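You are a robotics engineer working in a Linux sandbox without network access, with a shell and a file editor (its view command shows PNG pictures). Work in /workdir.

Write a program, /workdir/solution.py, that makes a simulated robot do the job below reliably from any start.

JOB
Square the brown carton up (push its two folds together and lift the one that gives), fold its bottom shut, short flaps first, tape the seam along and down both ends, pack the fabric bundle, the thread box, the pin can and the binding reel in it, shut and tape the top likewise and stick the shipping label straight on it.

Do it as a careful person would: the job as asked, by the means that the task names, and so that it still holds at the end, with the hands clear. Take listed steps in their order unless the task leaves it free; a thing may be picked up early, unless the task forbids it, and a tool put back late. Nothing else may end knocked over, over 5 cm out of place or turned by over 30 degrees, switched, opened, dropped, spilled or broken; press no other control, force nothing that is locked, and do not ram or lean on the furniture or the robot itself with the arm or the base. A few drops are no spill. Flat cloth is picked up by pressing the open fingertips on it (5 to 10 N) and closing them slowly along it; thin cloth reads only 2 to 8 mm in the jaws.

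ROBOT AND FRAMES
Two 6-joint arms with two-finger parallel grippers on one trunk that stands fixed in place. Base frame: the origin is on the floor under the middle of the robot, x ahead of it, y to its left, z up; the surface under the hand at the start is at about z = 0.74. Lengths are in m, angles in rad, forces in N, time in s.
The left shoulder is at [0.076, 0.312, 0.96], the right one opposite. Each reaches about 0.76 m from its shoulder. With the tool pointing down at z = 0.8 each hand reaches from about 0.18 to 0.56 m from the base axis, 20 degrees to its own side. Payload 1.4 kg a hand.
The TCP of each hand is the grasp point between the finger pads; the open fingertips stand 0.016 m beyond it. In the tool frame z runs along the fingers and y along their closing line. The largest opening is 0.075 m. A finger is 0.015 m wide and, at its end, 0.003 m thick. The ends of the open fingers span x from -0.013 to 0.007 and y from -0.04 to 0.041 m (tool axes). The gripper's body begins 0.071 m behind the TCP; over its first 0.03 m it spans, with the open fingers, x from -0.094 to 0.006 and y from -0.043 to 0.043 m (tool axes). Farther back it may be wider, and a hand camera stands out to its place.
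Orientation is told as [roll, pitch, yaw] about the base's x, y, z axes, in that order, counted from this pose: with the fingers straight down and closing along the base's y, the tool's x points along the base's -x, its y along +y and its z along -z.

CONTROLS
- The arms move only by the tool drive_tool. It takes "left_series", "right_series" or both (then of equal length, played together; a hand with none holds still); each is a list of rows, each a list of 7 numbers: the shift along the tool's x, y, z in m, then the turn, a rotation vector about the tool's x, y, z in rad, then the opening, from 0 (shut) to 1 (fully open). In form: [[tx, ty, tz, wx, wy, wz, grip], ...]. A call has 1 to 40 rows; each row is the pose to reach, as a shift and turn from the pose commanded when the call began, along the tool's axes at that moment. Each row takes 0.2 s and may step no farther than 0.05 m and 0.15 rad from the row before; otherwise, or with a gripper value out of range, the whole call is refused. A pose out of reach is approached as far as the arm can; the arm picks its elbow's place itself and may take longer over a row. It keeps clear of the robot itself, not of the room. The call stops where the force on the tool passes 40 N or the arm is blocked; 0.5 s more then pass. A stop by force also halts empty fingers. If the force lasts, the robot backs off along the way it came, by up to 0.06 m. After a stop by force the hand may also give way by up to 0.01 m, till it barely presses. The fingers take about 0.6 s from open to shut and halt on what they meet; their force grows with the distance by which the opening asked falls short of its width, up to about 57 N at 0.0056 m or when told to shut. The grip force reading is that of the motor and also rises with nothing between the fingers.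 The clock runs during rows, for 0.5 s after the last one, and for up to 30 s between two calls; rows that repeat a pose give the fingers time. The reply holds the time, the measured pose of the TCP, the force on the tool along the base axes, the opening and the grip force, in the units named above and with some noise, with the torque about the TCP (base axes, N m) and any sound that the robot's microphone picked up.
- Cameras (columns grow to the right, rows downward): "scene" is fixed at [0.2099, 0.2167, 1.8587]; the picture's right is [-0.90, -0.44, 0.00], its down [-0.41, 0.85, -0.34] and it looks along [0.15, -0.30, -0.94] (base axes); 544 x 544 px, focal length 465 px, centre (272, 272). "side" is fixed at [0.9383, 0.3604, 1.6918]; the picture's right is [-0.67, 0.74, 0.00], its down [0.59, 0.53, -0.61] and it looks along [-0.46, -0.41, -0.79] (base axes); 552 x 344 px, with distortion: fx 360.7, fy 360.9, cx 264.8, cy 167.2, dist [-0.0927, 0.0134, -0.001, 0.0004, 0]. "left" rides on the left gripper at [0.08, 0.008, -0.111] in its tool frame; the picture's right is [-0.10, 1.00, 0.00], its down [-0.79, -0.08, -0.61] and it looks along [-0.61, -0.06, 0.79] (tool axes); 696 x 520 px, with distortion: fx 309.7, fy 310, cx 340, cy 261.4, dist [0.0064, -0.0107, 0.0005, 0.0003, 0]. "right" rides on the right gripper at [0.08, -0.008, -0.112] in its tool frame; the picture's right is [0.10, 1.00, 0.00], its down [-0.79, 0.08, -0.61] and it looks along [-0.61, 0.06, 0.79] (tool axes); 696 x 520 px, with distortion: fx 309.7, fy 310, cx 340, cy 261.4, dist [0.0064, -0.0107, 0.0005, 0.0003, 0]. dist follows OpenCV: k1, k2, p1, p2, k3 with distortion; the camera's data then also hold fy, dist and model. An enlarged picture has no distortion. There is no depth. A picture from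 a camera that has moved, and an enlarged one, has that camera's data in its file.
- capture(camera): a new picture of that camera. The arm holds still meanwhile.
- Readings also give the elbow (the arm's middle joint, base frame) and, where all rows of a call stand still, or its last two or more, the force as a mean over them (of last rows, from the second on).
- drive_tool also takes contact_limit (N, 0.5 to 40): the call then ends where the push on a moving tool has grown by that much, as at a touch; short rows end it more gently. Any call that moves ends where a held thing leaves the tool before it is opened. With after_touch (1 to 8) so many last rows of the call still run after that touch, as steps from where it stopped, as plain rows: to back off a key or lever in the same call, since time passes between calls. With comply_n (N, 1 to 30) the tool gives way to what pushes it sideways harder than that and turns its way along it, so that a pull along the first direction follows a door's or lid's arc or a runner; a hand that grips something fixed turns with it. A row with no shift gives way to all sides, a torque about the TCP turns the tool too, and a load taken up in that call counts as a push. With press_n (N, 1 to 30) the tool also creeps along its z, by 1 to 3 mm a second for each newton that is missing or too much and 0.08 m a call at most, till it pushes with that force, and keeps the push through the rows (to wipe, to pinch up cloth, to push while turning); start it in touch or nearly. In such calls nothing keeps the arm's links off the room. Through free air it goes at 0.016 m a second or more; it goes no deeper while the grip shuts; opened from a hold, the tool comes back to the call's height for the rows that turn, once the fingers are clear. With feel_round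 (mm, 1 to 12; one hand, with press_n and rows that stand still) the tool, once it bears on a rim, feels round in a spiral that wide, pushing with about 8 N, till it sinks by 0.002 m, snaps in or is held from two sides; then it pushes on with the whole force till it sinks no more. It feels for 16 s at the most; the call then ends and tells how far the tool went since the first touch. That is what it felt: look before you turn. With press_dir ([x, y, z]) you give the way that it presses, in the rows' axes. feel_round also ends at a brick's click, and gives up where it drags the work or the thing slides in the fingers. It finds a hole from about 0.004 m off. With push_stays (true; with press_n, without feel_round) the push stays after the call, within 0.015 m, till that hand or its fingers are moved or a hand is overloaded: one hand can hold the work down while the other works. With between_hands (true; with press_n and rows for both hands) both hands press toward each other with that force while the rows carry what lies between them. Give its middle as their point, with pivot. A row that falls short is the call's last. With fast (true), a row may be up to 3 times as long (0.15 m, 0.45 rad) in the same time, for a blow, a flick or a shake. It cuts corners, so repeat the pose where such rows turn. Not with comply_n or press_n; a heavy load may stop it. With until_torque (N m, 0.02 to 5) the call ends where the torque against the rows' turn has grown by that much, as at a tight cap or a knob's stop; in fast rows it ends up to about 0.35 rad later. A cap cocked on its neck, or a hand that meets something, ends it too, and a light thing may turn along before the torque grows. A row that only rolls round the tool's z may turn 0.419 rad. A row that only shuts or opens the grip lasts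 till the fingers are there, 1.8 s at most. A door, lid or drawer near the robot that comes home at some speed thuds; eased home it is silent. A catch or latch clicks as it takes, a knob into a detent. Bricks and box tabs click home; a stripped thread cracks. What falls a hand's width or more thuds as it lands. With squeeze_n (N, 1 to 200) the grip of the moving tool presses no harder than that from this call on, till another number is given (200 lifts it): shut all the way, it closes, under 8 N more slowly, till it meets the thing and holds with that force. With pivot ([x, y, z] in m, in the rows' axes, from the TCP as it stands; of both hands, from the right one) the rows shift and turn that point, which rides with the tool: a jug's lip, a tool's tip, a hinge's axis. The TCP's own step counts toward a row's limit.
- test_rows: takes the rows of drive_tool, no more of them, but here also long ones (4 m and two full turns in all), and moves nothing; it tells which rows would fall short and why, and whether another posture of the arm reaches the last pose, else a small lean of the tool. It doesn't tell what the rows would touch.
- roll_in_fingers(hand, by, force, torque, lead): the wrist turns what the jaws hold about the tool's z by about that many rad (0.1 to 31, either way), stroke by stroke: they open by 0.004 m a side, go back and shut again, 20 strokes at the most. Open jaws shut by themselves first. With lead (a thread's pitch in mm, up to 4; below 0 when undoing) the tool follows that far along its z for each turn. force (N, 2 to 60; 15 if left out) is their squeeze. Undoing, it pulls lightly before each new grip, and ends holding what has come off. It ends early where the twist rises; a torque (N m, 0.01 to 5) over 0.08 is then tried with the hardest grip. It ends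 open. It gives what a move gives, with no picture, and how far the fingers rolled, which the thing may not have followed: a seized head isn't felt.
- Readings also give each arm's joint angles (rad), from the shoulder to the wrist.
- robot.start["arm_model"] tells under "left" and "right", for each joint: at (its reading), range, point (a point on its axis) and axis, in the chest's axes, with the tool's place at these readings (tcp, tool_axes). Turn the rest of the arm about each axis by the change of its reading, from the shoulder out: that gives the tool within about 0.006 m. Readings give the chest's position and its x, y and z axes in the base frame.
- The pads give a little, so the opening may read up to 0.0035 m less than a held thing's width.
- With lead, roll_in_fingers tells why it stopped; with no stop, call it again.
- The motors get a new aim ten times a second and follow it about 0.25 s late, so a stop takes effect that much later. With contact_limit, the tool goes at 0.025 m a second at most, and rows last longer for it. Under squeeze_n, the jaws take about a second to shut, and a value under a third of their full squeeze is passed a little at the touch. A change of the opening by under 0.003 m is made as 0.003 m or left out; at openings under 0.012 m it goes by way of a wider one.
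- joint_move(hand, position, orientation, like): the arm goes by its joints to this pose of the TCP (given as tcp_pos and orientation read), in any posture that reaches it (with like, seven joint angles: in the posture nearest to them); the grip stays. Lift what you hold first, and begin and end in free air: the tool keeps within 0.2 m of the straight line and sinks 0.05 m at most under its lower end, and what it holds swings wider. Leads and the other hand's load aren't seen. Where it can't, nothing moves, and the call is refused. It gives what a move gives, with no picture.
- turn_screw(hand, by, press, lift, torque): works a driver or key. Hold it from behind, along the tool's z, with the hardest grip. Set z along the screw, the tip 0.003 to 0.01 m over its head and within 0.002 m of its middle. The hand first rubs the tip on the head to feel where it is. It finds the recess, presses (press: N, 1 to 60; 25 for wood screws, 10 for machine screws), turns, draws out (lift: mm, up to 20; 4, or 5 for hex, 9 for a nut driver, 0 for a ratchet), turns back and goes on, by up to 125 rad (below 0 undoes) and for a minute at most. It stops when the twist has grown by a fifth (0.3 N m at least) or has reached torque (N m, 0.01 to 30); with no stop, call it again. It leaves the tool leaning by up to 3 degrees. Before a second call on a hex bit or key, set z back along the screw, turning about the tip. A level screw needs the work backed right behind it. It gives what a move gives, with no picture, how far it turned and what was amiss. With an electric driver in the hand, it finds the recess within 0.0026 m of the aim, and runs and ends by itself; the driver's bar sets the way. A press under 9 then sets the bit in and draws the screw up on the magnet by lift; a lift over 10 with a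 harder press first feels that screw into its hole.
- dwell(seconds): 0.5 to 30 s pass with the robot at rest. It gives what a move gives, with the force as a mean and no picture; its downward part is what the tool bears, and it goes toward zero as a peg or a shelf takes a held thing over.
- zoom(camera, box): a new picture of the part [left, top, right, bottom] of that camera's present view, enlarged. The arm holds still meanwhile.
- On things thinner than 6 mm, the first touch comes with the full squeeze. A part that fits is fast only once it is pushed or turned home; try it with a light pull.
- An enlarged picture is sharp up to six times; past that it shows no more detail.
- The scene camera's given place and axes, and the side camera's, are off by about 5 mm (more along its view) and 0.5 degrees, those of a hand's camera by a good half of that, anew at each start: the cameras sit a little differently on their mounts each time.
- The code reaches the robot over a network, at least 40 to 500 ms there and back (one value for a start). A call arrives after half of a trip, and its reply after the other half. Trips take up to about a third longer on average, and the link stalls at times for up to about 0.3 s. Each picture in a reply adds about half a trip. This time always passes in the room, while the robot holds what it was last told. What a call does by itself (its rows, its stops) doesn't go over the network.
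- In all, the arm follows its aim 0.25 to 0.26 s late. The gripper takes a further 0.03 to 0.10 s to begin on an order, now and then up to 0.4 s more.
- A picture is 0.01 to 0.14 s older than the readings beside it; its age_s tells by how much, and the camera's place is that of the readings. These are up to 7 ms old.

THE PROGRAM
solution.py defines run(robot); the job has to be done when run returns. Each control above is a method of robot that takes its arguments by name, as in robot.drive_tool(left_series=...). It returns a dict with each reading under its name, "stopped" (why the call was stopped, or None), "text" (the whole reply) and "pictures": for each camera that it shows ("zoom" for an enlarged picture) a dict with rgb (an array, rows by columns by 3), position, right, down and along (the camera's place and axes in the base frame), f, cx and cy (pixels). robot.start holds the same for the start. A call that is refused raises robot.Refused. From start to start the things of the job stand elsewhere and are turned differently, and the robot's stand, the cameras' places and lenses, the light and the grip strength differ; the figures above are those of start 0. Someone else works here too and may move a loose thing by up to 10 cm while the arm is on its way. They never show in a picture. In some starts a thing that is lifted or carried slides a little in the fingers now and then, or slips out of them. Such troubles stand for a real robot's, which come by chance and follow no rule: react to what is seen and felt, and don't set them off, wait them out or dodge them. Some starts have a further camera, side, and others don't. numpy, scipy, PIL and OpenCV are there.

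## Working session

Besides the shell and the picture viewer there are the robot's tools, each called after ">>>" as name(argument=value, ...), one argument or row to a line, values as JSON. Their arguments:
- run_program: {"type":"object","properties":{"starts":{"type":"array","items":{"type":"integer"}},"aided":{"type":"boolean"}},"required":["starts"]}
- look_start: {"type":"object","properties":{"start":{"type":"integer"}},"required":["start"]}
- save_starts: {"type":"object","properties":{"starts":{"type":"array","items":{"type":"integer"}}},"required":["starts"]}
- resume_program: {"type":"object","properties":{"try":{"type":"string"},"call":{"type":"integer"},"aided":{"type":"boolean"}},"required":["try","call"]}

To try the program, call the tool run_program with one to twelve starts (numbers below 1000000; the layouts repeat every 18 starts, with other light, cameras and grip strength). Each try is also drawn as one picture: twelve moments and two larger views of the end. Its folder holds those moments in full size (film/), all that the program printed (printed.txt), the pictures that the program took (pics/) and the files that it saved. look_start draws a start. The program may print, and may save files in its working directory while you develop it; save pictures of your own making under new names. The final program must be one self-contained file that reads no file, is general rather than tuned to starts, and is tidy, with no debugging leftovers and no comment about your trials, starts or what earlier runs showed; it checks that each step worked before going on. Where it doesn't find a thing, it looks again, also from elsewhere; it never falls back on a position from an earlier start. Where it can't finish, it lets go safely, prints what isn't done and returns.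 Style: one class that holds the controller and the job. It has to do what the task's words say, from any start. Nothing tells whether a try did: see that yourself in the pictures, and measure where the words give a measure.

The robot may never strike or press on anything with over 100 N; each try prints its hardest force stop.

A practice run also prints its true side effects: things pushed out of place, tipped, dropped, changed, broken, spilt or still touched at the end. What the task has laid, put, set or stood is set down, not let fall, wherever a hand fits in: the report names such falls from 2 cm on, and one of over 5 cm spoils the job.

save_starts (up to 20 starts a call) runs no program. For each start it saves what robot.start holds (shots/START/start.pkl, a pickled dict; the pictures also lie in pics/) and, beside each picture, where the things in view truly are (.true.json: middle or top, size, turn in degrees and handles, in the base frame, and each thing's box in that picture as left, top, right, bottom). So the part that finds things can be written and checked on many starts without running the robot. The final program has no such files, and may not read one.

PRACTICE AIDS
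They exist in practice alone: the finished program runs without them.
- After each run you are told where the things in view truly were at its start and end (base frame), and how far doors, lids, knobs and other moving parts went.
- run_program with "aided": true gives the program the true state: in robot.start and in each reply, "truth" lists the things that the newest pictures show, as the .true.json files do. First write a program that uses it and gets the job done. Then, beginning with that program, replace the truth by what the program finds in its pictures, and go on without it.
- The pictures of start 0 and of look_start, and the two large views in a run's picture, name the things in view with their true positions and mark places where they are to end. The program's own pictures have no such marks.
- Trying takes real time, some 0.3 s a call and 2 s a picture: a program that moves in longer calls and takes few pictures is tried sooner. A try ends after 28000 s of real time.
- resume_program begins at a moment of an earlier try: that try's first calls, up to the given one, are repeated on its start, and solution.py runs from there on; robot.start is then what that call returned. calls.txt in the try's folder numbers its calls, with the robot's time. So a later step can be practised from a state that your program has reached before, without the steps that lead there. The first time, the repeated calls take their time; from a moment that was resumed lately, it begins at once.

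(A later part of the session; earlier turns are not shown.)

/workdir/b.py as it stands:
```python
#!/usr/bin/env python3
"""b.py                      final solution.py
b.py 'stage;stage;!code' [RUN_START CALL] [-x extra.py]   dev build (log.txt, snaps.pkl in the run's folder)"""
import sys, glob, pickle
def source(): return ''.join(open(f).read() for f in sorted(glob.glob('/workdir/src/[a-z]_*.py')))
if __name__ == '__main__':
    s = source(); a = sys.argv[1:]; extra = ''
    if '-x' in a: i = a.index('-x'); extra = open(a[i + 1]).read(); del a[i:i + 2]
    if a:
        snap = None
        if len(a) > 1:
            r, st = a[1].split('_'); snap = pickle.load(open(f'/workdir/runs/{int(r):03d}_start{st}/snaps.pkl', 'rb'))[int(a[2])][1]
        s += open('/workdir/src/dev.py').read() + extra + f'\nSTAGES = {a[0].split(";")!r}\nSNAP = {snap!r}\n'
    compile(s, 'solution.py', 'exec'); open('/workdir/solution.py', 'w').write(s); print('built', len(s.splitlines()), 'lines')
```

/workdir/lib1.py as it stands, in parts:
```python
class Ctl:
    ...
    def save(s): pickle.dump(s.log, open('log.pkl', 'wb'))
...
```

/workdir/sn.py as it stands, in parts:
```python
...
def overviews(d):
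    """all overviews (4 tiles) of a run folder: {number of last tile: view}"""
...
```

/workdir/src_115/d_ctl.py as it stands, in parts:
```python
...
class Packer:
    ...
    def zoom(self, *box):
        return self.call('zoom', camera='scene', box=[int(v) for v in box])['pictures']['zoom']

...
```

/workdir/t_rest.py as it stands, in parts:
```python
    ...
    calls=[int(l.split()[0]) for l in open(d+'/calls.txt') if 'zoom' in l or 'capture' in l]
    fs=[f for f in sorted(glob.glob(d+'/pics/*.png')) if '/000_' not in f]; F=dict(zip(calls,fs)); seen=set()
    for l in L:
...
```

View /workdir/v/m.png

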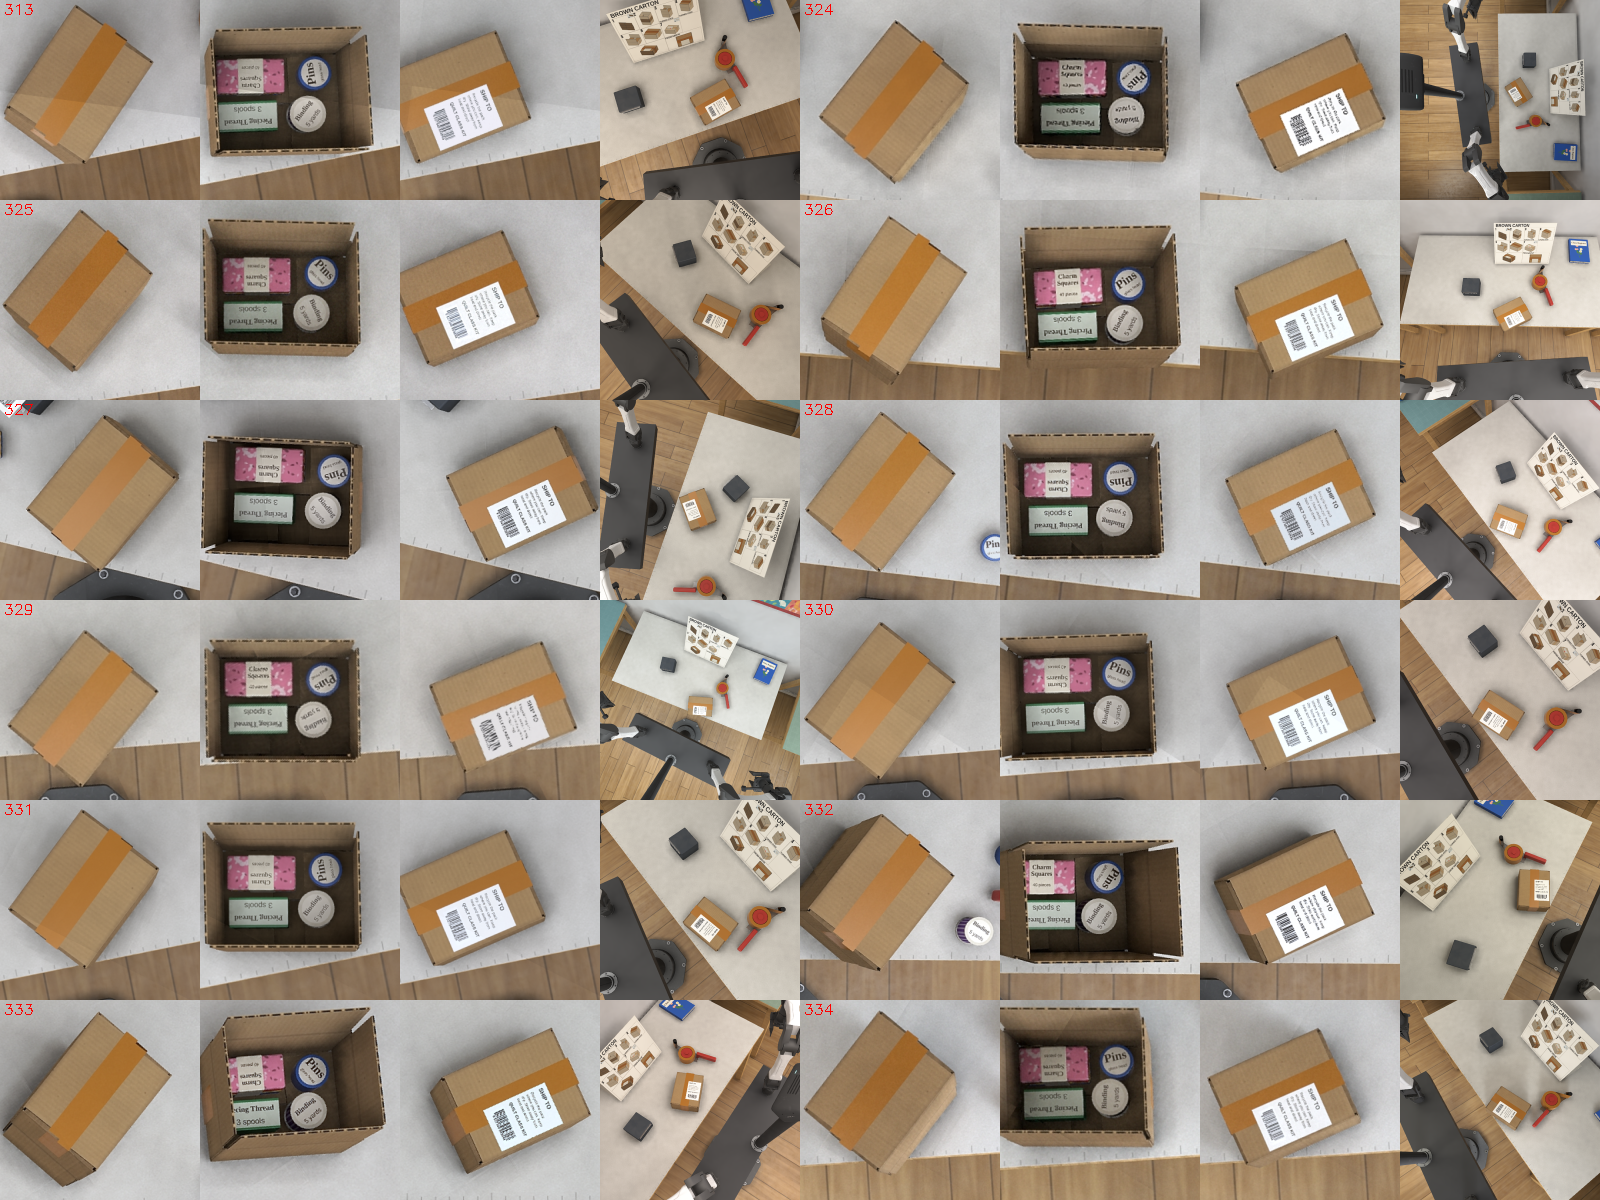

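View /workdir/v/all332.png

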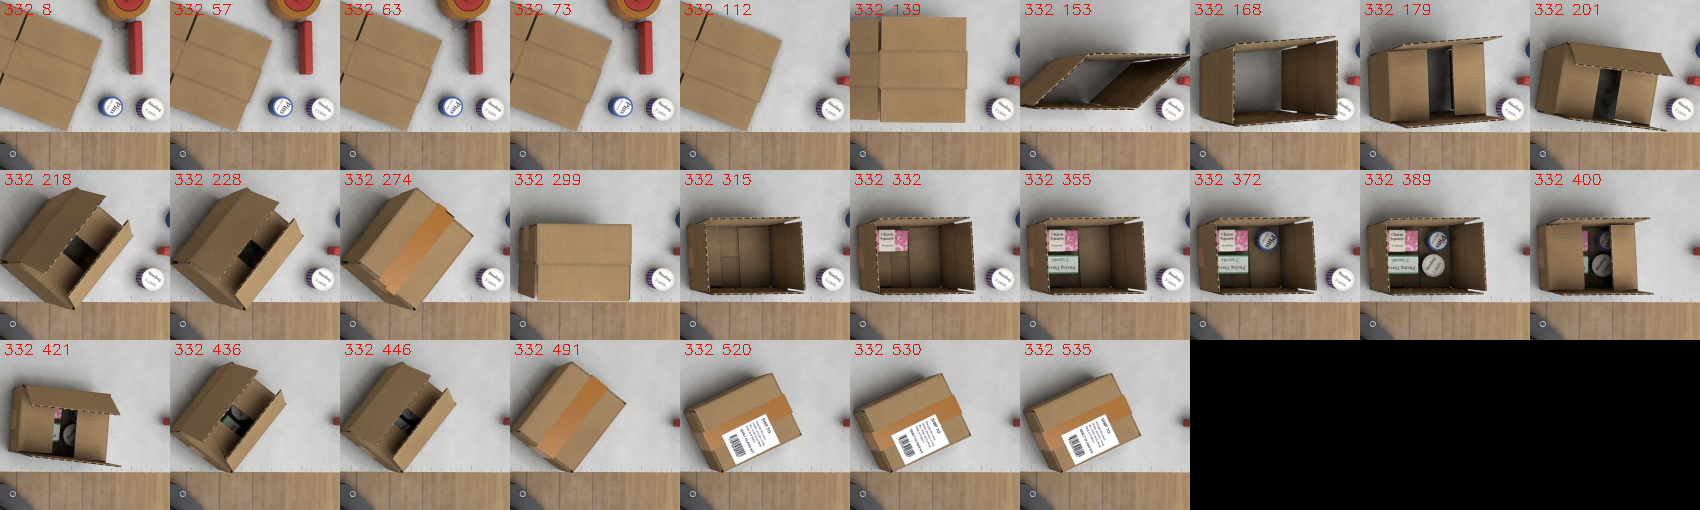

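View /workdir/v/all330.png

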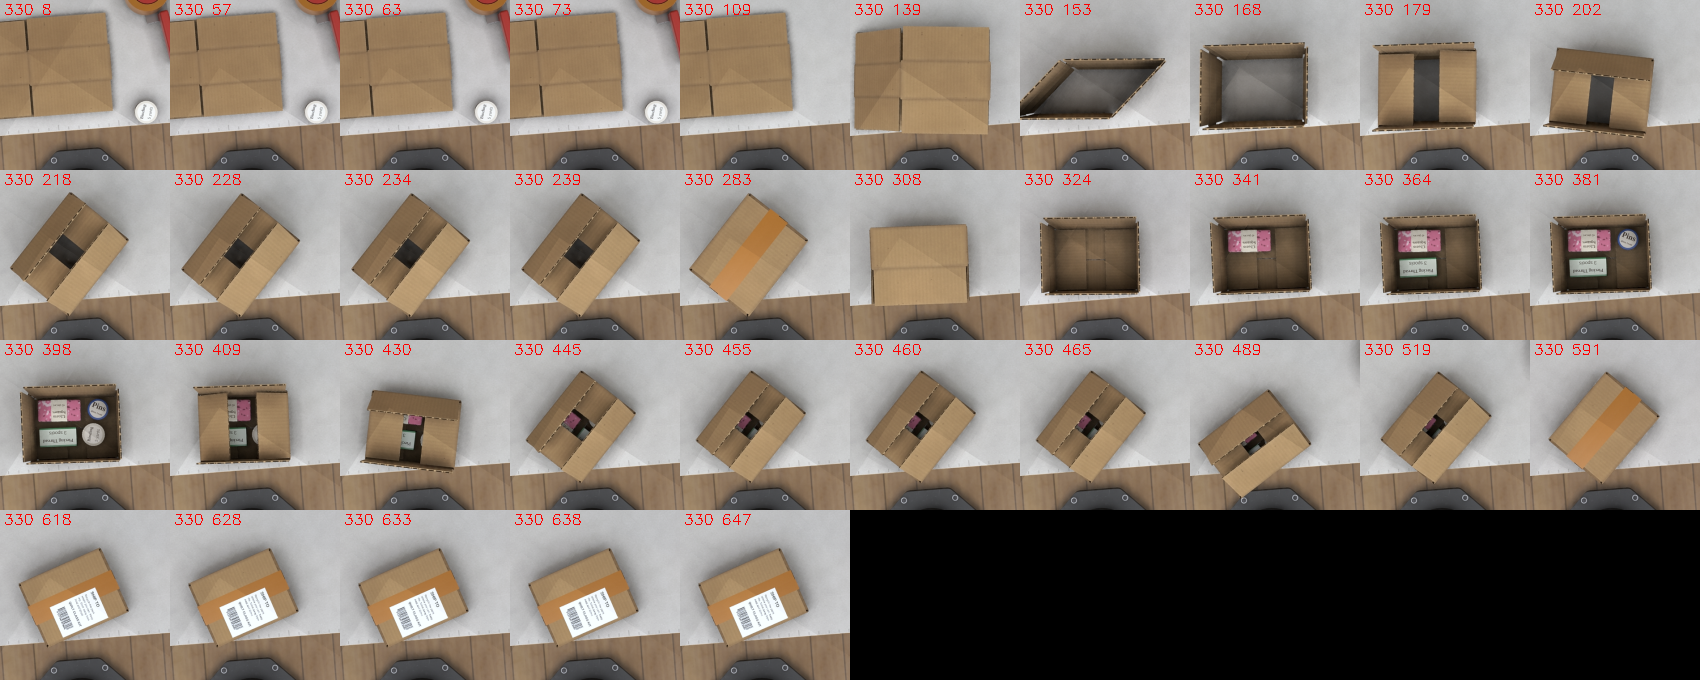

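View /workdir/v/all327.png

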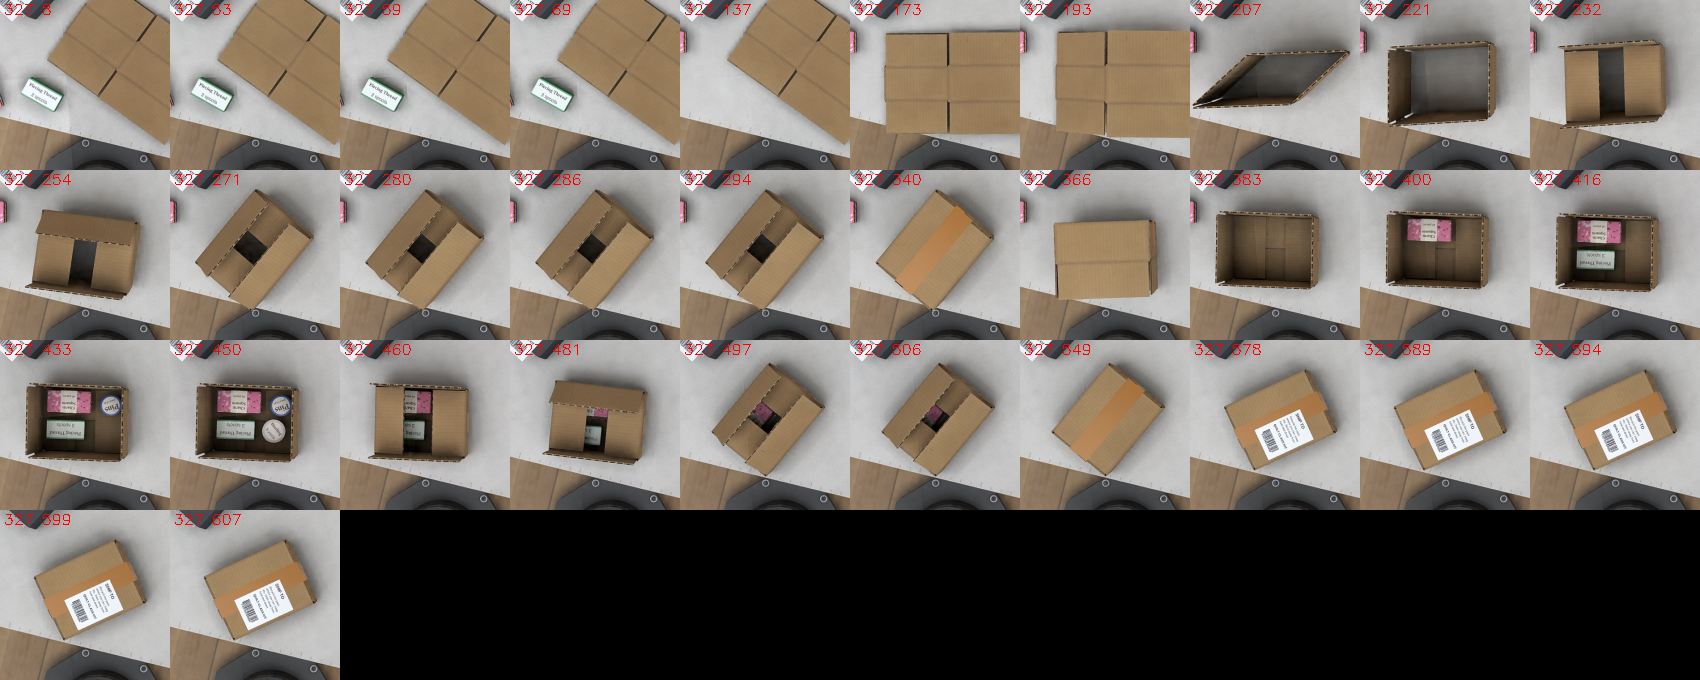

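```bash
cd /workdir && ls runs/115_start330; head -c 1500 runs/115_start330/calls.txt; cat sn.py
```

```text
calls.txt
film
film.png
pics
printed.txt
solution.py
1 3.6 s drive_tool
2 4.5 s joint_move
3 5.4 s joint_move
4 5.5 s zoom
5 5.8 s zoom
6 6.0 s zoom
7 6.2 s zoom
8 8.1 s zoom
9 14.3 s drive_tool
10 14.4 s capture
11 15.8 s drive_tool
12 15.9 s capture
13 17.9 s drive_tool
14 18.1 s capture
15 21.9 s drive_tool
16 22.1 s capture
17 24.8 s drive_tool
18 24.9 s capture
19 26.9 s drive_tool
20 27.0 s capture
21 29.2 s drive_tool
22 29.3 s capture
23 30.7 s drive_tool
24 30.8 s capture
25 34.4 s drive_tool
26 40.6 s drive_tool
27 40.7 s capture
28 42.1 s drive_tool
29 42.2 s capture
30 44.2 s drive_tool
31 44.4 s capture
32 47.9 s drive_tool
33 48.1 s capture
34 50.2 s drive_tool
35 50.4 s capture
36 52.8 s drive_tool
37 52.9 s capture
38 55.2 s drive_tool
39 55.3 s capture
40 56.7 s drive_tool
41 56.8 s capture
42 61.2 s drive_tool
43 61.4 s zoom
44 62.4 s zoom
45 63.2 s zoom
46 63.4 s zoom
47 63.6 s zoom
48 63.8 s zoom
49 65.3 s zoom
50 65.7 s zoom
51 66.1 s zoom
52 66.3 s zoom
53 66.5 s zoom
54 71.4 s drive_tool
55 71.5 s capture
56 71.9 s capture
57 76.8 s drive_tool
58 77.0 s zoom
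59 77.2 s zoom
60 77.4 s zoom
61 77.6 s zoom
62 83.5 s zoom
63 87.9 s drive_tool
64 88.1 s capture
65 89.9 s drive_tool
66 92.2 s drive_tool
67 93.8 s drive_tool
68 96.8 s drive_tool
69 98.4 s drive_tool
70 99.3 s drive_tool
71 100.3 s drive_tool
72 101.6 s drive_tool
73 104.3 s drive_tool
74 104.5 s zoom
75 104.8 s zoom
76 113.3 s drive_tool
77 113.4 s capture
78 116.4 s drive_tool
79 117.7 s drive_tool
80 119.5 s drive_tool
81 122.2 s drive_tool
82 import b; exec(b.source()+open('src/dev.py').read())
def snapshot(run,n):
    r,st=run.split('_'); s=pickle.load(open(f'runs/{int(r):03d}_start{st}/snaps.pkl','rb'))[n][1]
    P=Packer.__new__(Packer); _,t,d=pickle.loads(zlib.decompress(base64.b64decode(s))); P.__dict__.update(fancy(d)); return P,t
import json, glob
from PIL import Image
def picture(f):
    f=f.rsplit('.',1)[0]; d=json.load(open(f+'.json')); d['rgb']=np.array(Image.open(f+'.png').convert('RGB')); return view_of(d)
def blockgap(balls,blk):
    ax=np.array([unit(v) for v in blk[1:]]); h=norm(blk[1:]); d=abs((balls[:,:3]-blk[0])@ax.T)-h
    return (norm(np.maximum(d,0))-balls[:,3])
def overviews(d):
    """all overviews (4 tiles) of a run folder: {number of last tile: view}"""
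    fs=sorted(glob.glob(d+'/pics/*_zoom.json')); js=[json.load(open(f)) for f in fs]; f0=json.load(open(d+'/pics/000_scene.json')); out={}; i=0
    while i+3<len(js):
        if all(abs(j['f']/f0['f']-js[i]['f']/f0['f'])<1e-3 for j in js[i:i+4]) and abs(js[i]['cx']-f0['cx']*js[i]['f']/f0['f'])<2 and abs(js[i]['cy']-f0['cy']*js[i]['f']/f0['f'])<2 and js[i+1]['cx']<js[i]['cx']-99 and js[i+2]['cy']<js[i]['cy']-99:
            out[int(fs[i+3].split('/')[-1][:3])]=(lambda i=i: view_of({**js[i],'rgb':np.vstack([np.hstack([np.array(Image.open(fs[k][:-4]+'png').convert('RGB')) for k in (r,r+1)]) for r in (i,i+2)])})); i+=4
        else: i+=1
    return out
```

```bash
cd /workdir && export OMP_NUM_THREADS=1 && cat > t_seq.py <<'E'
from sn import *
import sys
d=sys.argv[1]; a,z=int(sys.argv[2]),int(sys.argv[3])
o=overviews(d); skip={k-i for k in o for i in (1,2,3)}
T=[]
for f in sorted(glob.glob(d+'/pics/*.png')):
    n=int(f.split('/')[-1][:3])
    if not a<=n<=z or n in skip: continue
    im=np.clip(o[n]().image*190,0,255).astype(np.uint8) if n in o else np.array(Image.open(f).convert('RGB'))
    im=cv2.resize(im,(320,260),interpolation=cv2.INTER_AREA); cv2.putText(im,f.split('/')[-1][:-4],(3,14),0,.5,(255,0,0),1); T.append(im)
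T+=[T[0]*0]*(-len(T)%6)
Image.fromarray(np.vstack([np.hstack(T[i:i+6]) for i in range(0,len(T),6)])).save('v/seq.png'); print(len(T))
E
python3 t_seq.py runs/115_start330 450 591; sed -n 425,470p runs/115_start330/calls.txt | tr '\n' ';'
```

```text
30
425 890.9 s drive_tool;426 892.4 s drive_tool;427 900.6 s drive_tool;428 902.5 s drive_tool;429 903.4 s drive_tool;430 904.5 s drive_tool;431 905.8 s drive_tool;432 911.8 s drive_tool;433 912.0 s zoom;434 912.4 s zoom;435 912.6 s zoom;436 912.8 s zoom;437 913.0 s zoom;438 913.4 s zoom;439 919.8 s drive_tool;440 921.4 s drive_tool;441 922.4 s drive_tool;442 924.4 s drive_tool;443 925.4 s drive_tool;444 926.7 s drive_tool;445 933.2 s drive_tool;446 933.3 s zoom;447 933.7 s zoom;448 937.2 s drive_tool;449 937.3 s capture;450 939.2 s drive_tool;451 940.7 s drive_tool;452 942.5 s drive_tool;453 947.1 s drive_tool;454 953.6 s drive_tool;455 956.0 s drive_tool;456 957.1 s drive_tool;457 958.4 s drive_tool;458 959.8 s drive_tool;459 966.5 s drive_tool;460 967.4 s joint_move;461 968.2 s joint_move;462 968.4 s zoom;463 968.8 s zoom;464 969.1 s zoom;465 969.3 s zoom;466 969.5 s zoom;467 969.8 s zoom;468 976.3 s drive_tool;469 978.0 s drive_tool;470 982.9 s drive_tool;
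```

View /workdir/v/seq.png

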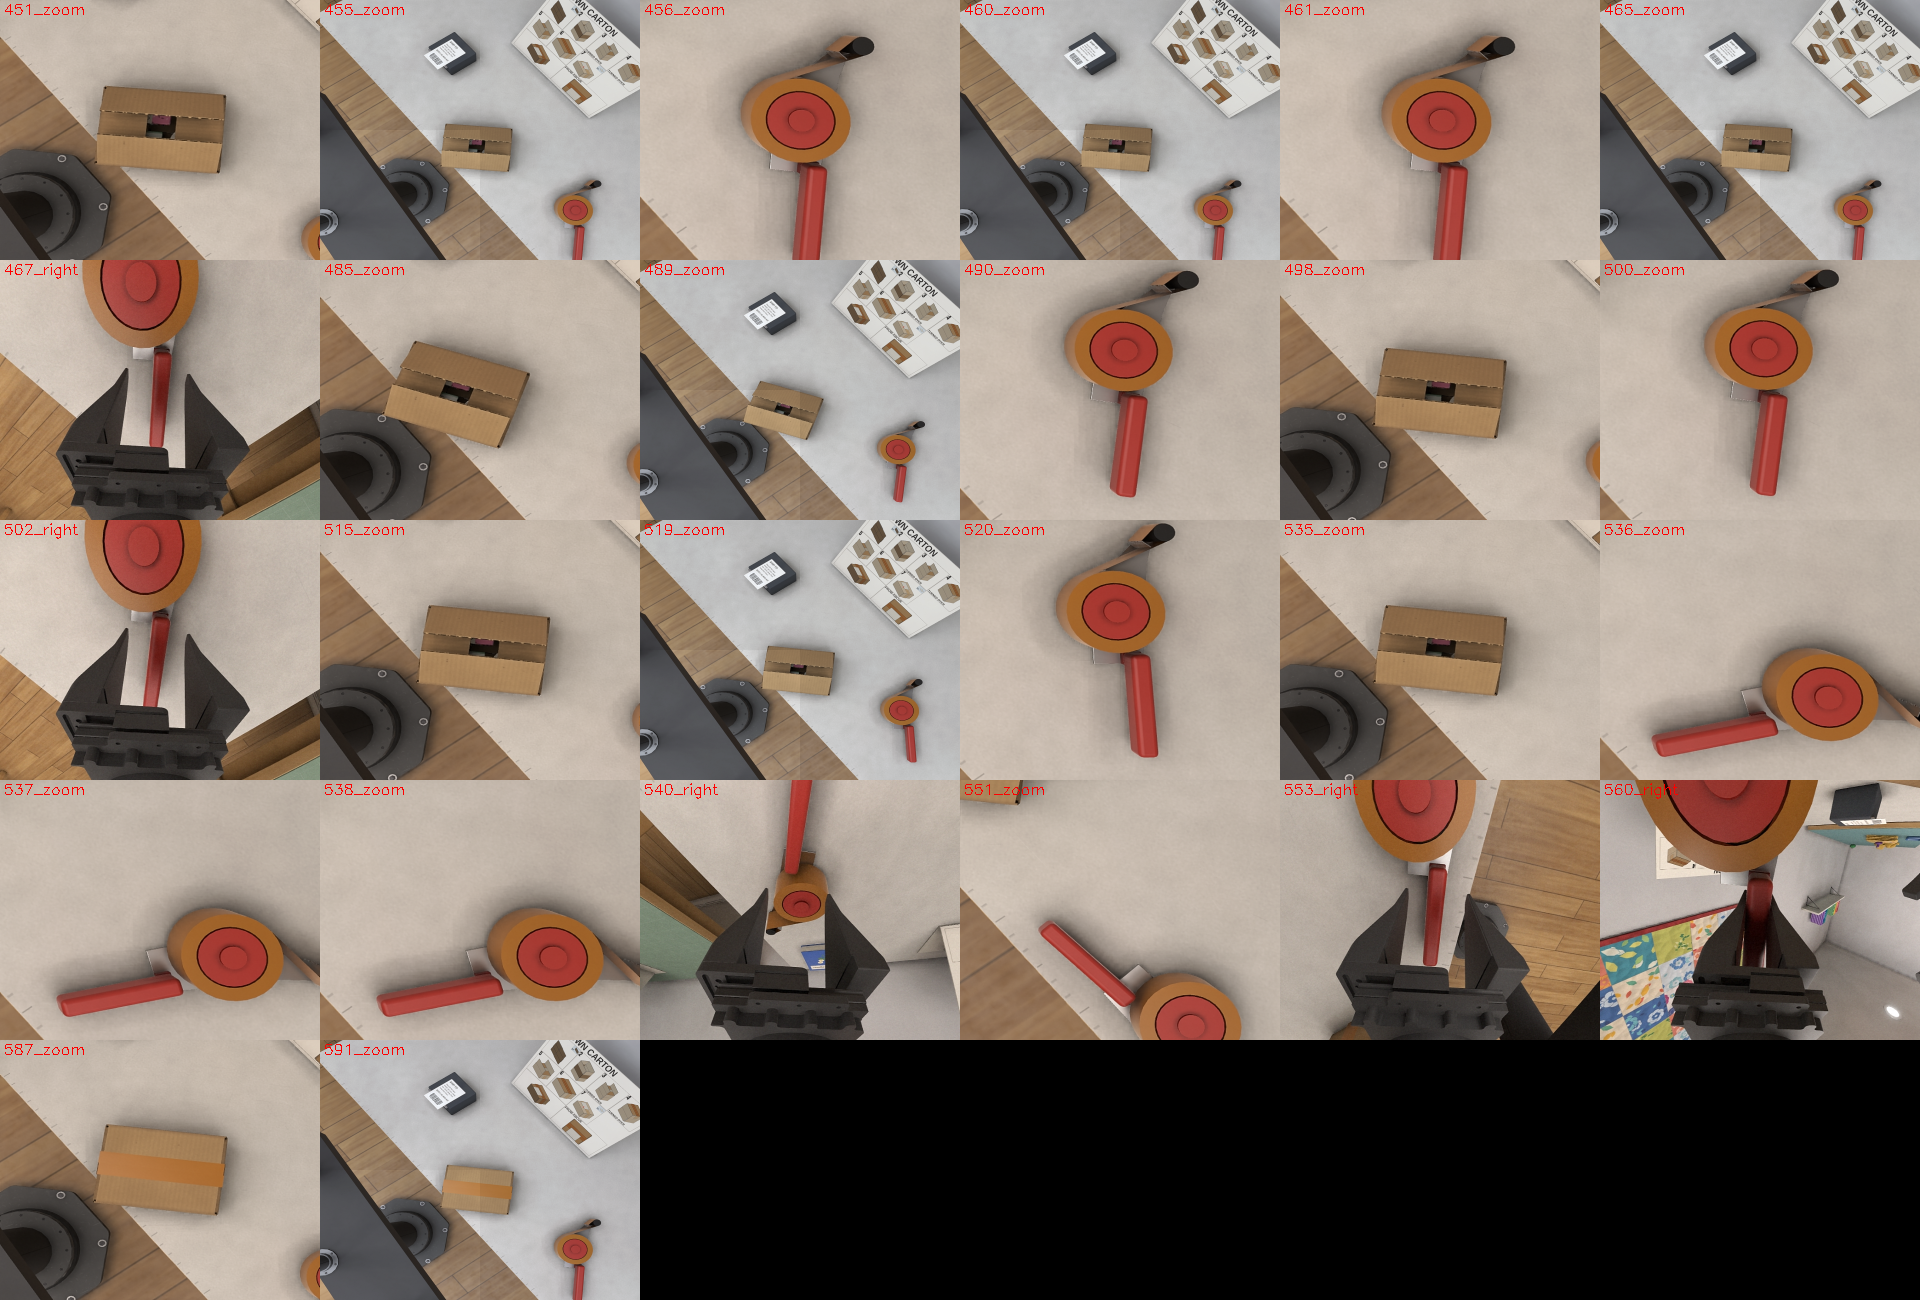

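```bash
cd /workdir && sed -n 400,433p runs/115_start330/calls.txt | tr '\n' ';'; echo; cat b.py; sed -n 1,200p src/dev.py
```

```text
400 843.9 s zoom;401 844.3 s zoom;402 844.5 s zoom;403 844.7 s zoom;404 845.0 s zoom;405 847.2 s zoom;406 849.3 s zoom;407 849.6 s zoom;408 849.8 s zoom;409 850.0 s zoom;410 852.9 s zoom;411 855.2 s zoom;412 855.5 s zoom;413 855.7 s zoom;414 855.9 s zoom;415 861.5 s drive_tool;416 861.6 s capture;417 863.7 s drive_tool;418 865.0 s drive_tool;419 866.9 s drive_tool;420 872.0 s drive_tool;421 878.5 s drive_tool;422 886.6 s drive_tool;423 887.4 s joint_move;424 889.7 s drive_tool;425 890.9 s drive_tool;426 892.4 s drive_tool;427 900.6 s drive_tool;428 902.5 s drive_tool;429 903.4 s drive_tool;430 904.5 s drive_tool;431 905.8 s drive_tool;432 911.8 s drive_tool;433 912.0 s zoom;
#!/usr/bin/env python3
"""b.py                      final solution.py
b.py 'stage;stage;!code' [RUN_START CALL] [-x extra.py]   dev build (log.txt, snaps.pkl in the run's folder)"""
import sys, glob, pickle
def source(): return ''.join(open(f).read() for f in sorted(glob.glob('/workdir/src/[a-z]_*.py')))
if __name__ == '__main__':
    s = source(); a = sys.argv[1:]; extra = ''
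    if '-x' in a: i = a.index('-x'); extra = open(a[i + 1]).read(); del a[i:i + 2]
    if a:
        snap = None
        if len(a) > 1:
            r, st = a[1].split('_'); snap = pickle.load(open(f'/workdir/runs/{int(r):03d}_start{st}/snaps.pkl', 'rb'))[int(a[2])][1]
        s += open('/workdir/src/dev.py').read() + extra + f'\nSTAGES = {a[0].split(";")!r}\nSNAP = {snap!r}\n'
    compile(s, 'solution.py', 'exec'); open('/workdir/solution.py', 'w').write(s); print('built', len(s.splitlines()), 'lines')


# ================= dev harness
import pickle, base64, zlib, traceback, time, sys
np.set_printoptions(precision=3, suppress=True, linewidth=200)
LOG = []; TRUTH = {}; N = [0]
def log(*a): LOG.append(' '.join(str(x) for x in a))
def mm(v): return '[' + ' '.join(str(int(round(x * 1000))) for x in v) + ']'
def true_carton():
    t = TRUTH; k = 'brown carton'
    if not all(n in t for n in (k, k + ' back wall')): return ''
    f, b = (vec(*t[k + n]['centre']) for n in ('', ' back wall'))
    flaps = ' '.join(w[0] + e[0] + f"{t[n]['now']:.0f}" for e in ('bottom', 'top') for w in ('left', 'right', 'front', 'back') if (n := f'{k} {w} {e} flap') in t and abs(t[n]['now']) > 2.5)
    return f"C{mm((f + b) / 2)} y{(t[k]['yaw'] + 180) % 180 - 90:.0f} t{t[k]['tilt']} s{180 - t[k + ' back wall']['now']:.0f} {flaps}"
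def wrap(name, after):
    f = getattr(Packer, name, None)
    def g(self, *a, **k):
        t = time.process_time(); r = f(self, *a, **k); after(self, r, time.process_time() - t, *a, **k); return r
    if f: setattr(Packer, name, g)
def after_call(self, r, dt, control, **k):
    N[0] += 1; TRUTH.update({t['name']: t for t in r.get('truth', [])})
    if control in ('drive_tool', 'joint_move', 'dwell'):
        fr = [f.name for f in traceback.extract_stack() if f.name not in ('g', 'after_call', 'play', 'drive', 'move', 'go', 'both', '<genexpr>', '<lambda>')][-1]
        s = ''
        for h in SIDE:
            if h + '_series' in k or k.get('hand') == h:
                p = self.pose(h); w = self.way[h]
                s += f" {h[0]}{mm(p.p + p.R @ w.at)} e{mm(p.p + p.R @ w.at - w.p - w.R @ w.at)} r{np.degrees(norm(rotation_vector(p.R @ w.R.T))):.0f} o{self.opening(h) * 1000:.1f}" + (f" F{np.round(r[h + '_ft_force']).astype(int)}{norm(vec(*r[h + '_ft_force'])):.0f}" if fr in ('push', 'open_carton') else '')
        notes = [l[:110] for l in r.get('text', '').splitlines() if any(w in l for w in ('out of reach', 'leant', 'heard', 'left the'))]
        log(N[0], fr, s, true_carton(), *notes, r.get('stopped') or '')
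wrap('call', after_call)
wrap('find_carton', lambda self, c, dt, *a, **k: log(N[0], f'  SEEN C{mm(c.p)} y{heading(c):.1f} s{c.skew:.1f} up{c.up} fit {FIT[0]:.2f} true', true_carton(), f'{dt:.0f}s'))
def after_note(self, r, dt, name, *a, **k):
    t = TRUTH.get('red tape gun' if name == GUN else name)
    p = r and (on(r, lying(.030, .018, 0, 0)).p if name == GUN else r.p)
    log(N[0], '  SEEN', name, r and f'{mm(p[:2])} y{bearing(r.R[:, 0]):.0f}', t and f"true {mm(t['centre'])} y{t['yaw']} t{t['tilt']}")
wrap('note', after_note)
wrap('calibrate', lambda self, r, dt: log('  CAL', *[f'{np.degrees(o[:6]).round(1)}{mm(o[6:])}' for o in self.arm_error.values()], self.scene_error, f'{dt:.0f}s'))
wrap('sighting', lambda self, r, dt, *a: LOG.__setitem__(-1, LOG[-1] + f' |{r and len(r[0])}'))
wrap('best_spot', lambda self, r, dt, name, *a: log('  SPOT', name, mm(r.p[:2]), f'{bearing(r.R[:, 0]):.0f} {dt:.0f}s'))
wrap('plan_zone', lambda self, r, dt: log('  ZONE flat', mm(self.flat_spot.p[:2]), 'bench', mm(self.bench.p[:2]), 'edge', np.round(self.edge, 3)))
wrap('roll', lambda self, r, dt, *a: LOG.__setitem__(-1, LOG[-1] + f' ROLLER {mm(r)}'))
def after_room(self, r, dt):
    from PIL import Image
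    Image.fromarray((np.minimum(self.room.image, .03) / .03 * 150 + 100 * (self.room.image > 0)).astype(np.uint8)[::-2, ::-2]).save('room.png')
wrap('map_room', after_room)
def look(self, cam, p, half):
    v = view_of(self.robot.capture(camera=cam)['pictures'][cam]); N[0] += 1; c = project(v, np.array(p)); r = half * v.focal[0] / norm(v.p - p); h, w = v.image.shape[:2]
    self.call('zoom', camera=cam, box=[int(max(c[0] - r * w / h, 0)), int(max(c[1] - r, 0)), int(min(c[0] + r * w / h, w)), int(min(c[1] + r, h))])
FIT = [0]; _fit = fit_carton; _like = likeness
def fit_carton(*a):
    r = _fit(*a); FIT[0] = r[1]; return r
def likeness(*a):
    r = _like(*a); log(N[0], f'  like {r[0]:.2f} {mm(r[1])}'); return r
_hub = hub_offset; _tape = taped_share
def taped_share(*a):
    r = _tape(*a); log(N[0], f'  taped {r:.2f}'); return r
def hub_offset(v):
    r = _hub(v); log(N[0], '  hub', r if r is None else (r * 1000).round(1)); return r
_fl = fit_label
def fit_label(v, g, *a, **k):
    r = _fl(v, g, *a, **k); t = TRUTH.get(LABEL)
    if traceback.extract_stack()[-2].name != 'detect_label': log(N[0], '  labelfit', r and (mm(r.p), mm(on(inverse(g), r).p), round(float(bearing(on(inverse(g), r).R[:, 0])), 1)), t and f"true {mm(t['centre'])} y{t['yaw']} z{mm(t['foot_top_z'])}")
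    return r
def plain(v):
    if isinstance(v, tuple) and hasattr(v, '_fields'):
        return ('@' + type(v).__name__, [plain(x) for x in (v._replace(image=v.image.shape) if isinstance(v, View) else v)])
    if isinstance(v, dict): return {k: plain(x) for k, x in v.items() if k != 'pictures'}
    if isinstance(v, (list, tuple)): return type(v)(plain(x) for x in v)
    if isinstance(v, np.ndarray): return ('@a', v.shape, (np.minimum(v, .1) * 1000).astype(np.uint8).tobytes()) if v.size > 50000 else ('@l', v.tolist())
    return v.item() if isinstance(v, np.generic) else v
def fancy(v):
    if isinstance(v, tuple) and v and isinstance(v[0], str) and v[0][0] == '@':
        if v[0] == '@l': return np.array(v[1])
        if v[0] == '@a': return np.frombuffer(v[2], np.uint8).reshape(v[1]) / 1000
        r = globals()[v[0][1:]](*[fancy(x) for x in v[1]])
        return r._replace(image=np.zeros(r.image, np.float32)) if v[0] == '@View' else r
    if isinstance(v, dict): return {k: fancy(x) for k, x in v.items()}
    return type(v)(fancy(x) for x in v) if isinstance(v, (list, tuple)) else v
SNAPS = {}
def snap(self, name):
    SNAPS[N[0]] = (name, base64.b64encode(zlib.compress(pickle.dumps((N[0], TRUTH, plain({k: v for k, v in self.__dict__.items() if k != 'robot'}))), 9)))
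    log(f'== {name} @{N[0]}')
_att = Packer.attempt
def attempt(self, step, *a):
    def logged(*a):
        snap(self, step.__name__ + ''.join(f'({x!r})' for x in a))
        try: return step(*a)
        except Exception as e: log('FAILED', repr(e)); print(step.__name__, N[0], str(e)[:70]); raise
    if SKIP[0]:
        if SKIP[0][0] == step.__name__ and (len(SKIP[0]) == 1 or a == SKIP[0][1:]): SKIP[1] -= 1
        if SKIP[1]: return
        SKIP[0] = None
    if step.__name__ == STOP[0]: raise StopIteration
    return _att(self, logged, *a)
Packer.attempt = attempt; SKIP = [None, 1]; STOP = [None]
def job(self, first=None, nth=1, stop=None):
    SKIP[:] = (first,) if isinstance(first, str) else first, nth; STOP[0] = stop
    try: self.work()
    except StopIteration: pass
def run(robot):
    if SNAP:
        self = Packer.__new__(Packer); N[0], t, d = pickle.loads(zlib.decompress(base64.b64decode(SNAP))); TRUTH.update(t)
        self.__dict__.update(fancy(d)); self.robot = robot; self.call('capture', camera='scene')
    else: self = Packer(robot)
    try:
        for name in STAGES:
            snap(self, name); exec('self.' + name + '()' * (name[-1] != ')') if not name.startswith('!') else name[1:], globals(), {'self': self})
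        snap(self, 'end')
    except Exception as e:
        log('FAILED', repr(e), '' if isinstance(e, RuntimeError) else traceback.format_exc()); print(LOG[-1][:100]); snap(self, 'failed')
    open('log.txt', 'w').write('\n'.join(LOG) + '\n'); pickle.dump(SNAPS, open('snaps.pkl', 'wb'))
```

```bash
cd /workdir && cat > solution.py <<'E'
def run(robot):
    print(robot.start['text'][:1500])
    for cam in ('scene', 'right', 'left', 'side'):
        try:
            r = robot.capture(camera=cam)
            for t in r.get('truth', []):
                if t['name'] in ('red tape gun', 'brown carton'):
                    print(cam, {k: v for k, v in t.items() if k != 'box'})
        except robot.Refused as e:
            print(cam, e)
    robot.zoom(camera='scene', box=[130, 170, 430, 470])
E
```

```text
(no output)
```

>>> resume_program(
  try="115_start330",
  call=422,
  aided=true,
)

```text
start 330: the program ran to its end; ended at 888 s after 5 calls; force stops 0; side effects: wr carton back top is still touched; wr carton front top is still touched; wr gun is still touched; picture: runs/116_start330/film.png
truly, at the start (base frame, m): brown carton middle [0.505, 0.148, 0.742], turned -85.0 degrees; fabric bundle middle [0.358, 0.318, 0.756], turned -87.0 degrees; brown carton inside top [0.467, 0.145, 0.821], turned -85.0 degrees; thread box middle [0.486, 0.345, 0.755], turned -91.0 degrees; pin can middle [0.461, -0.346, 0.753], turned -111.0 degrees; binding reel middle [0.399, -0.196, 0.757], turned -11.0 degrees; shipping label middle [0.576, 0.357, 0.815], turned -85.0 degrees; brown carton back bottom flap middle [0.434, -0.014, 0.751], turned to 0.0 degrees (shut 90.0, open 0.0); brown carton right bottom flap middle [0.44, -0.037,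 0.744], turned to -0.0 degrees (shut 90.0, open 0.0); brown carton left bottom flap middle [0.423, 0.166, 0.748], turned to 0.0 degrees (shut 90.0, open 0.0); brown carton front bottom flap middle [0.421, 0.142, 0.742], turned to 0.0 degrees (shut 90.0, open 0.0); brown carton back wall middle [0.517, -0.007, 0.751], turned to 178.0 degrees (shut 90.0, open 0.0); brown carton right wall middle [0.519, -0.031, 0.744], turned to 2.0 degrees (shut 90.0, open 0.0); brown carton left wall middle [0.503, 0.172, 0.748], turned to 2.0 degrees (shut 90.0, open 0.0); brown carton right top flap middle [0.598, -0.024, 0.744], turned to -0.0 degrees (shut 90.0, open 0.0); brown carton back top flap middle [0.6, 0.0, 0.751], turned to 0.0 degrees (shut 90.0, open 0.0)
truly, at the end (base frame, m): brown carton middle [0.508, 0.047, 0.785], turned -38.0 degrees; shipping label middle [0.576, 0.357, 0.815], turned -85.0 degrees; brown carton left top flap middle [0.409, 0.024, 0.825], turned to 90.0 degrees (shut 90.0, open 0.0); brown carton back top flap middle [0.434, -0.048, 0.829], turned to 90.3 degrees (shut 90.0, open 0.0); brown carton front top flap middle [0.483, 0.016, 0.829], turned to 90.3 degrees (shut 90.0, open 0.0); brown carton left wall middle [0.378, 0.048, 0.785], turned to 89.4 degrees (shut 90.0, open 0.0); brown carton back wall middle [0.41, -0.079, 0.785], turned to 90.6 degrees (shut 90.0, open 0.0); brown carton right top flap middle [0.508, -0.056, 0.825], turned to 90.0 degrees (shut 90.0, open 0.0); brown carton front bottom flap middle [0.483, 0.016, 0.742], turned to 90.0 degrees (shut 90.0, open 0.0); red tape gun middle [0.612, -0.122, 0.886], turned 135.0 degrees; brown carton right wall middle [0.54, -0.08, 0.785], turned to 89.4 degrees (shut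 90.0, open 0.0); label feeder middle [0.602, 0.359, 0.777], turned -85.0 degrees; leaflet middle [0.923, 0.103, 0.873], turned -85.0 degrees
truly, parts that move: brown carton back bottom flap turns from 90 (shut) to 0 (open) degrees: 0 at the start, -7.4 to 90.3 on the way, 90 at the end; brown carton right bottom flap turns from 90 (shut) to 0 (open) degrees: -0 at the start, -0 to 143 on the way, 89.7 at the end; brown carton left bottom flap turns from 90 (shut) to 0 (open) degrees: 0 at the start, -0.1 to 147.6 on the way, 89.7 at the end; brown carton front bottom flap turns from 90 (shut) to 0 (open) degrees: 0 at the start, -3.5 to 90.3 on the way, 90 at the end; brown carton back wall turns from 90 (shut) to 0 (open) degrees: 178 at the start, 45 to 178 on the way, 90.6 at the end; brown carton right wall turns from 90 (shut) to 0 (open) degrees: 2 at the start, 2 to 135 on the way, 89.4 at the end; brown carton left wall turns from 90 (shut) to 0 (open) degrees: 2 at the start, 2 to 135 on the way, 89.4 at the end; brown carton right top flap turns from 90 (shut) to 0 (open) degrees: -0 at the start, -0 to 122.6 on the way, 90 at the end
clock: 886.6
left_tcp_pos: [0.413, 0.0234, 0.8332]
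left_orientation: [0.013, -0.681, -0.69]
left_ft_force: [0.8, 0.3, 21.7]
left_ft_torque: [-0.17, -0.14, -0.13]
left_opening: 0.0741
left_grasp_force: 0.1
left_joint angles: [0.665, 0.431, 0.0, 2.028, 0.002, 1.567, -0.019]
left_elbow: [0.1621, 0.2201, 1.2]
right_tcp_pos: [0.6045, -0.1201, 1.0331]
right_orientation: [-0.463, -1.475, 1.363]
right_ft_force: [7.6, -0.1, 5.5]
right_ft_torque: [0.33, 0.74, -0.06]
right_opening: 0.0269
right_grasp_force: 57.4
right_joint angles: [0.122, 0.468, 0.0, 1.733, -0.51, 0.798, -0.127]
right_elbow: [0.1979, -0.2831, 1.1959]
right joints allow a turn about the tool's z of: [2.269, -1.745]
chest position: [-0.0003, 0.0001, 0.9599]
chest axes: [[1.0, 0.0, 0.0004], [0.0, 1.0, 0.0], [-0.0004, 0.0, 1.0]]
heard: thud
scene {'name': 'brown carton', 'centre': [0.508, 0.047, 0.785], 'size': [0.203, 0.087, 0.004], 'yaw': -38.0, 'tilt': 90, 'foot_top_z': [0.742, 0.829]}
right {'name': 'brown carton', 'centre': [0.508, 0.047, 0.785], 'size': [0.203, 0.087, 0.004], 'yaw': -38.0, 'tilt': 90, 'foot_top_z': [0.742, 0.829]}
left {'name': 'brown carton', 'centre': [0.508, 0.047, 0.785], 'size': [0.203, 0.087, 0.004], 'yaw': -38.0, 'tilt': 90, 'foot_top_z': [0.742, 0.829]}
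side {'name': 'brown carton', 'centre': [0.508, 0.047, 0.785], 'size': [0.203, 0.087, 0.004], 'yaw': -38.0, 'tilt': 90, 'foot_top_z': [0.742, 0.829]}
side {'name': 'red tape gun', 'centre': [0.612, -0.122, 0.886], 'size': [0.307, 0.125, 0.058], 'yaw': 135.0, 'tilt': 90, 'foot_top_z': [0.725, 1.046], 'handles': [[0.608, -0.12, 0.981]]}
```

```bash
cd /workdir && cp final_115.py solution.py; ls runs | tail -2; ls runs/116*/pics
```

```text
115_start334
116_start330
476_scene.json
476_scene.png
477_right.json
477_right.png
478_left.json
478_left.png
479_side.json
479_side.png
480_zoom.json
480_zoom.png
```

```bash
cd /workdir && cmp solution.py final_115.py && echo same && export OMP_NUM_THREADS=1 && python3 - <<'E'
from PIL import Image
import glob, numpy as np
T=[np.array(Image.open(f).convert('RGB').resize((640,500))) for f in sorted(glob.glob('runs/116_start330/pics/*.png'))]
T+=[T[0]*0]
Image.fromarray(np.vstack([np.hstack(T[:3]),np.hstack(T[3:6])])).save('v/seq.png')
E
```

```text
same
```

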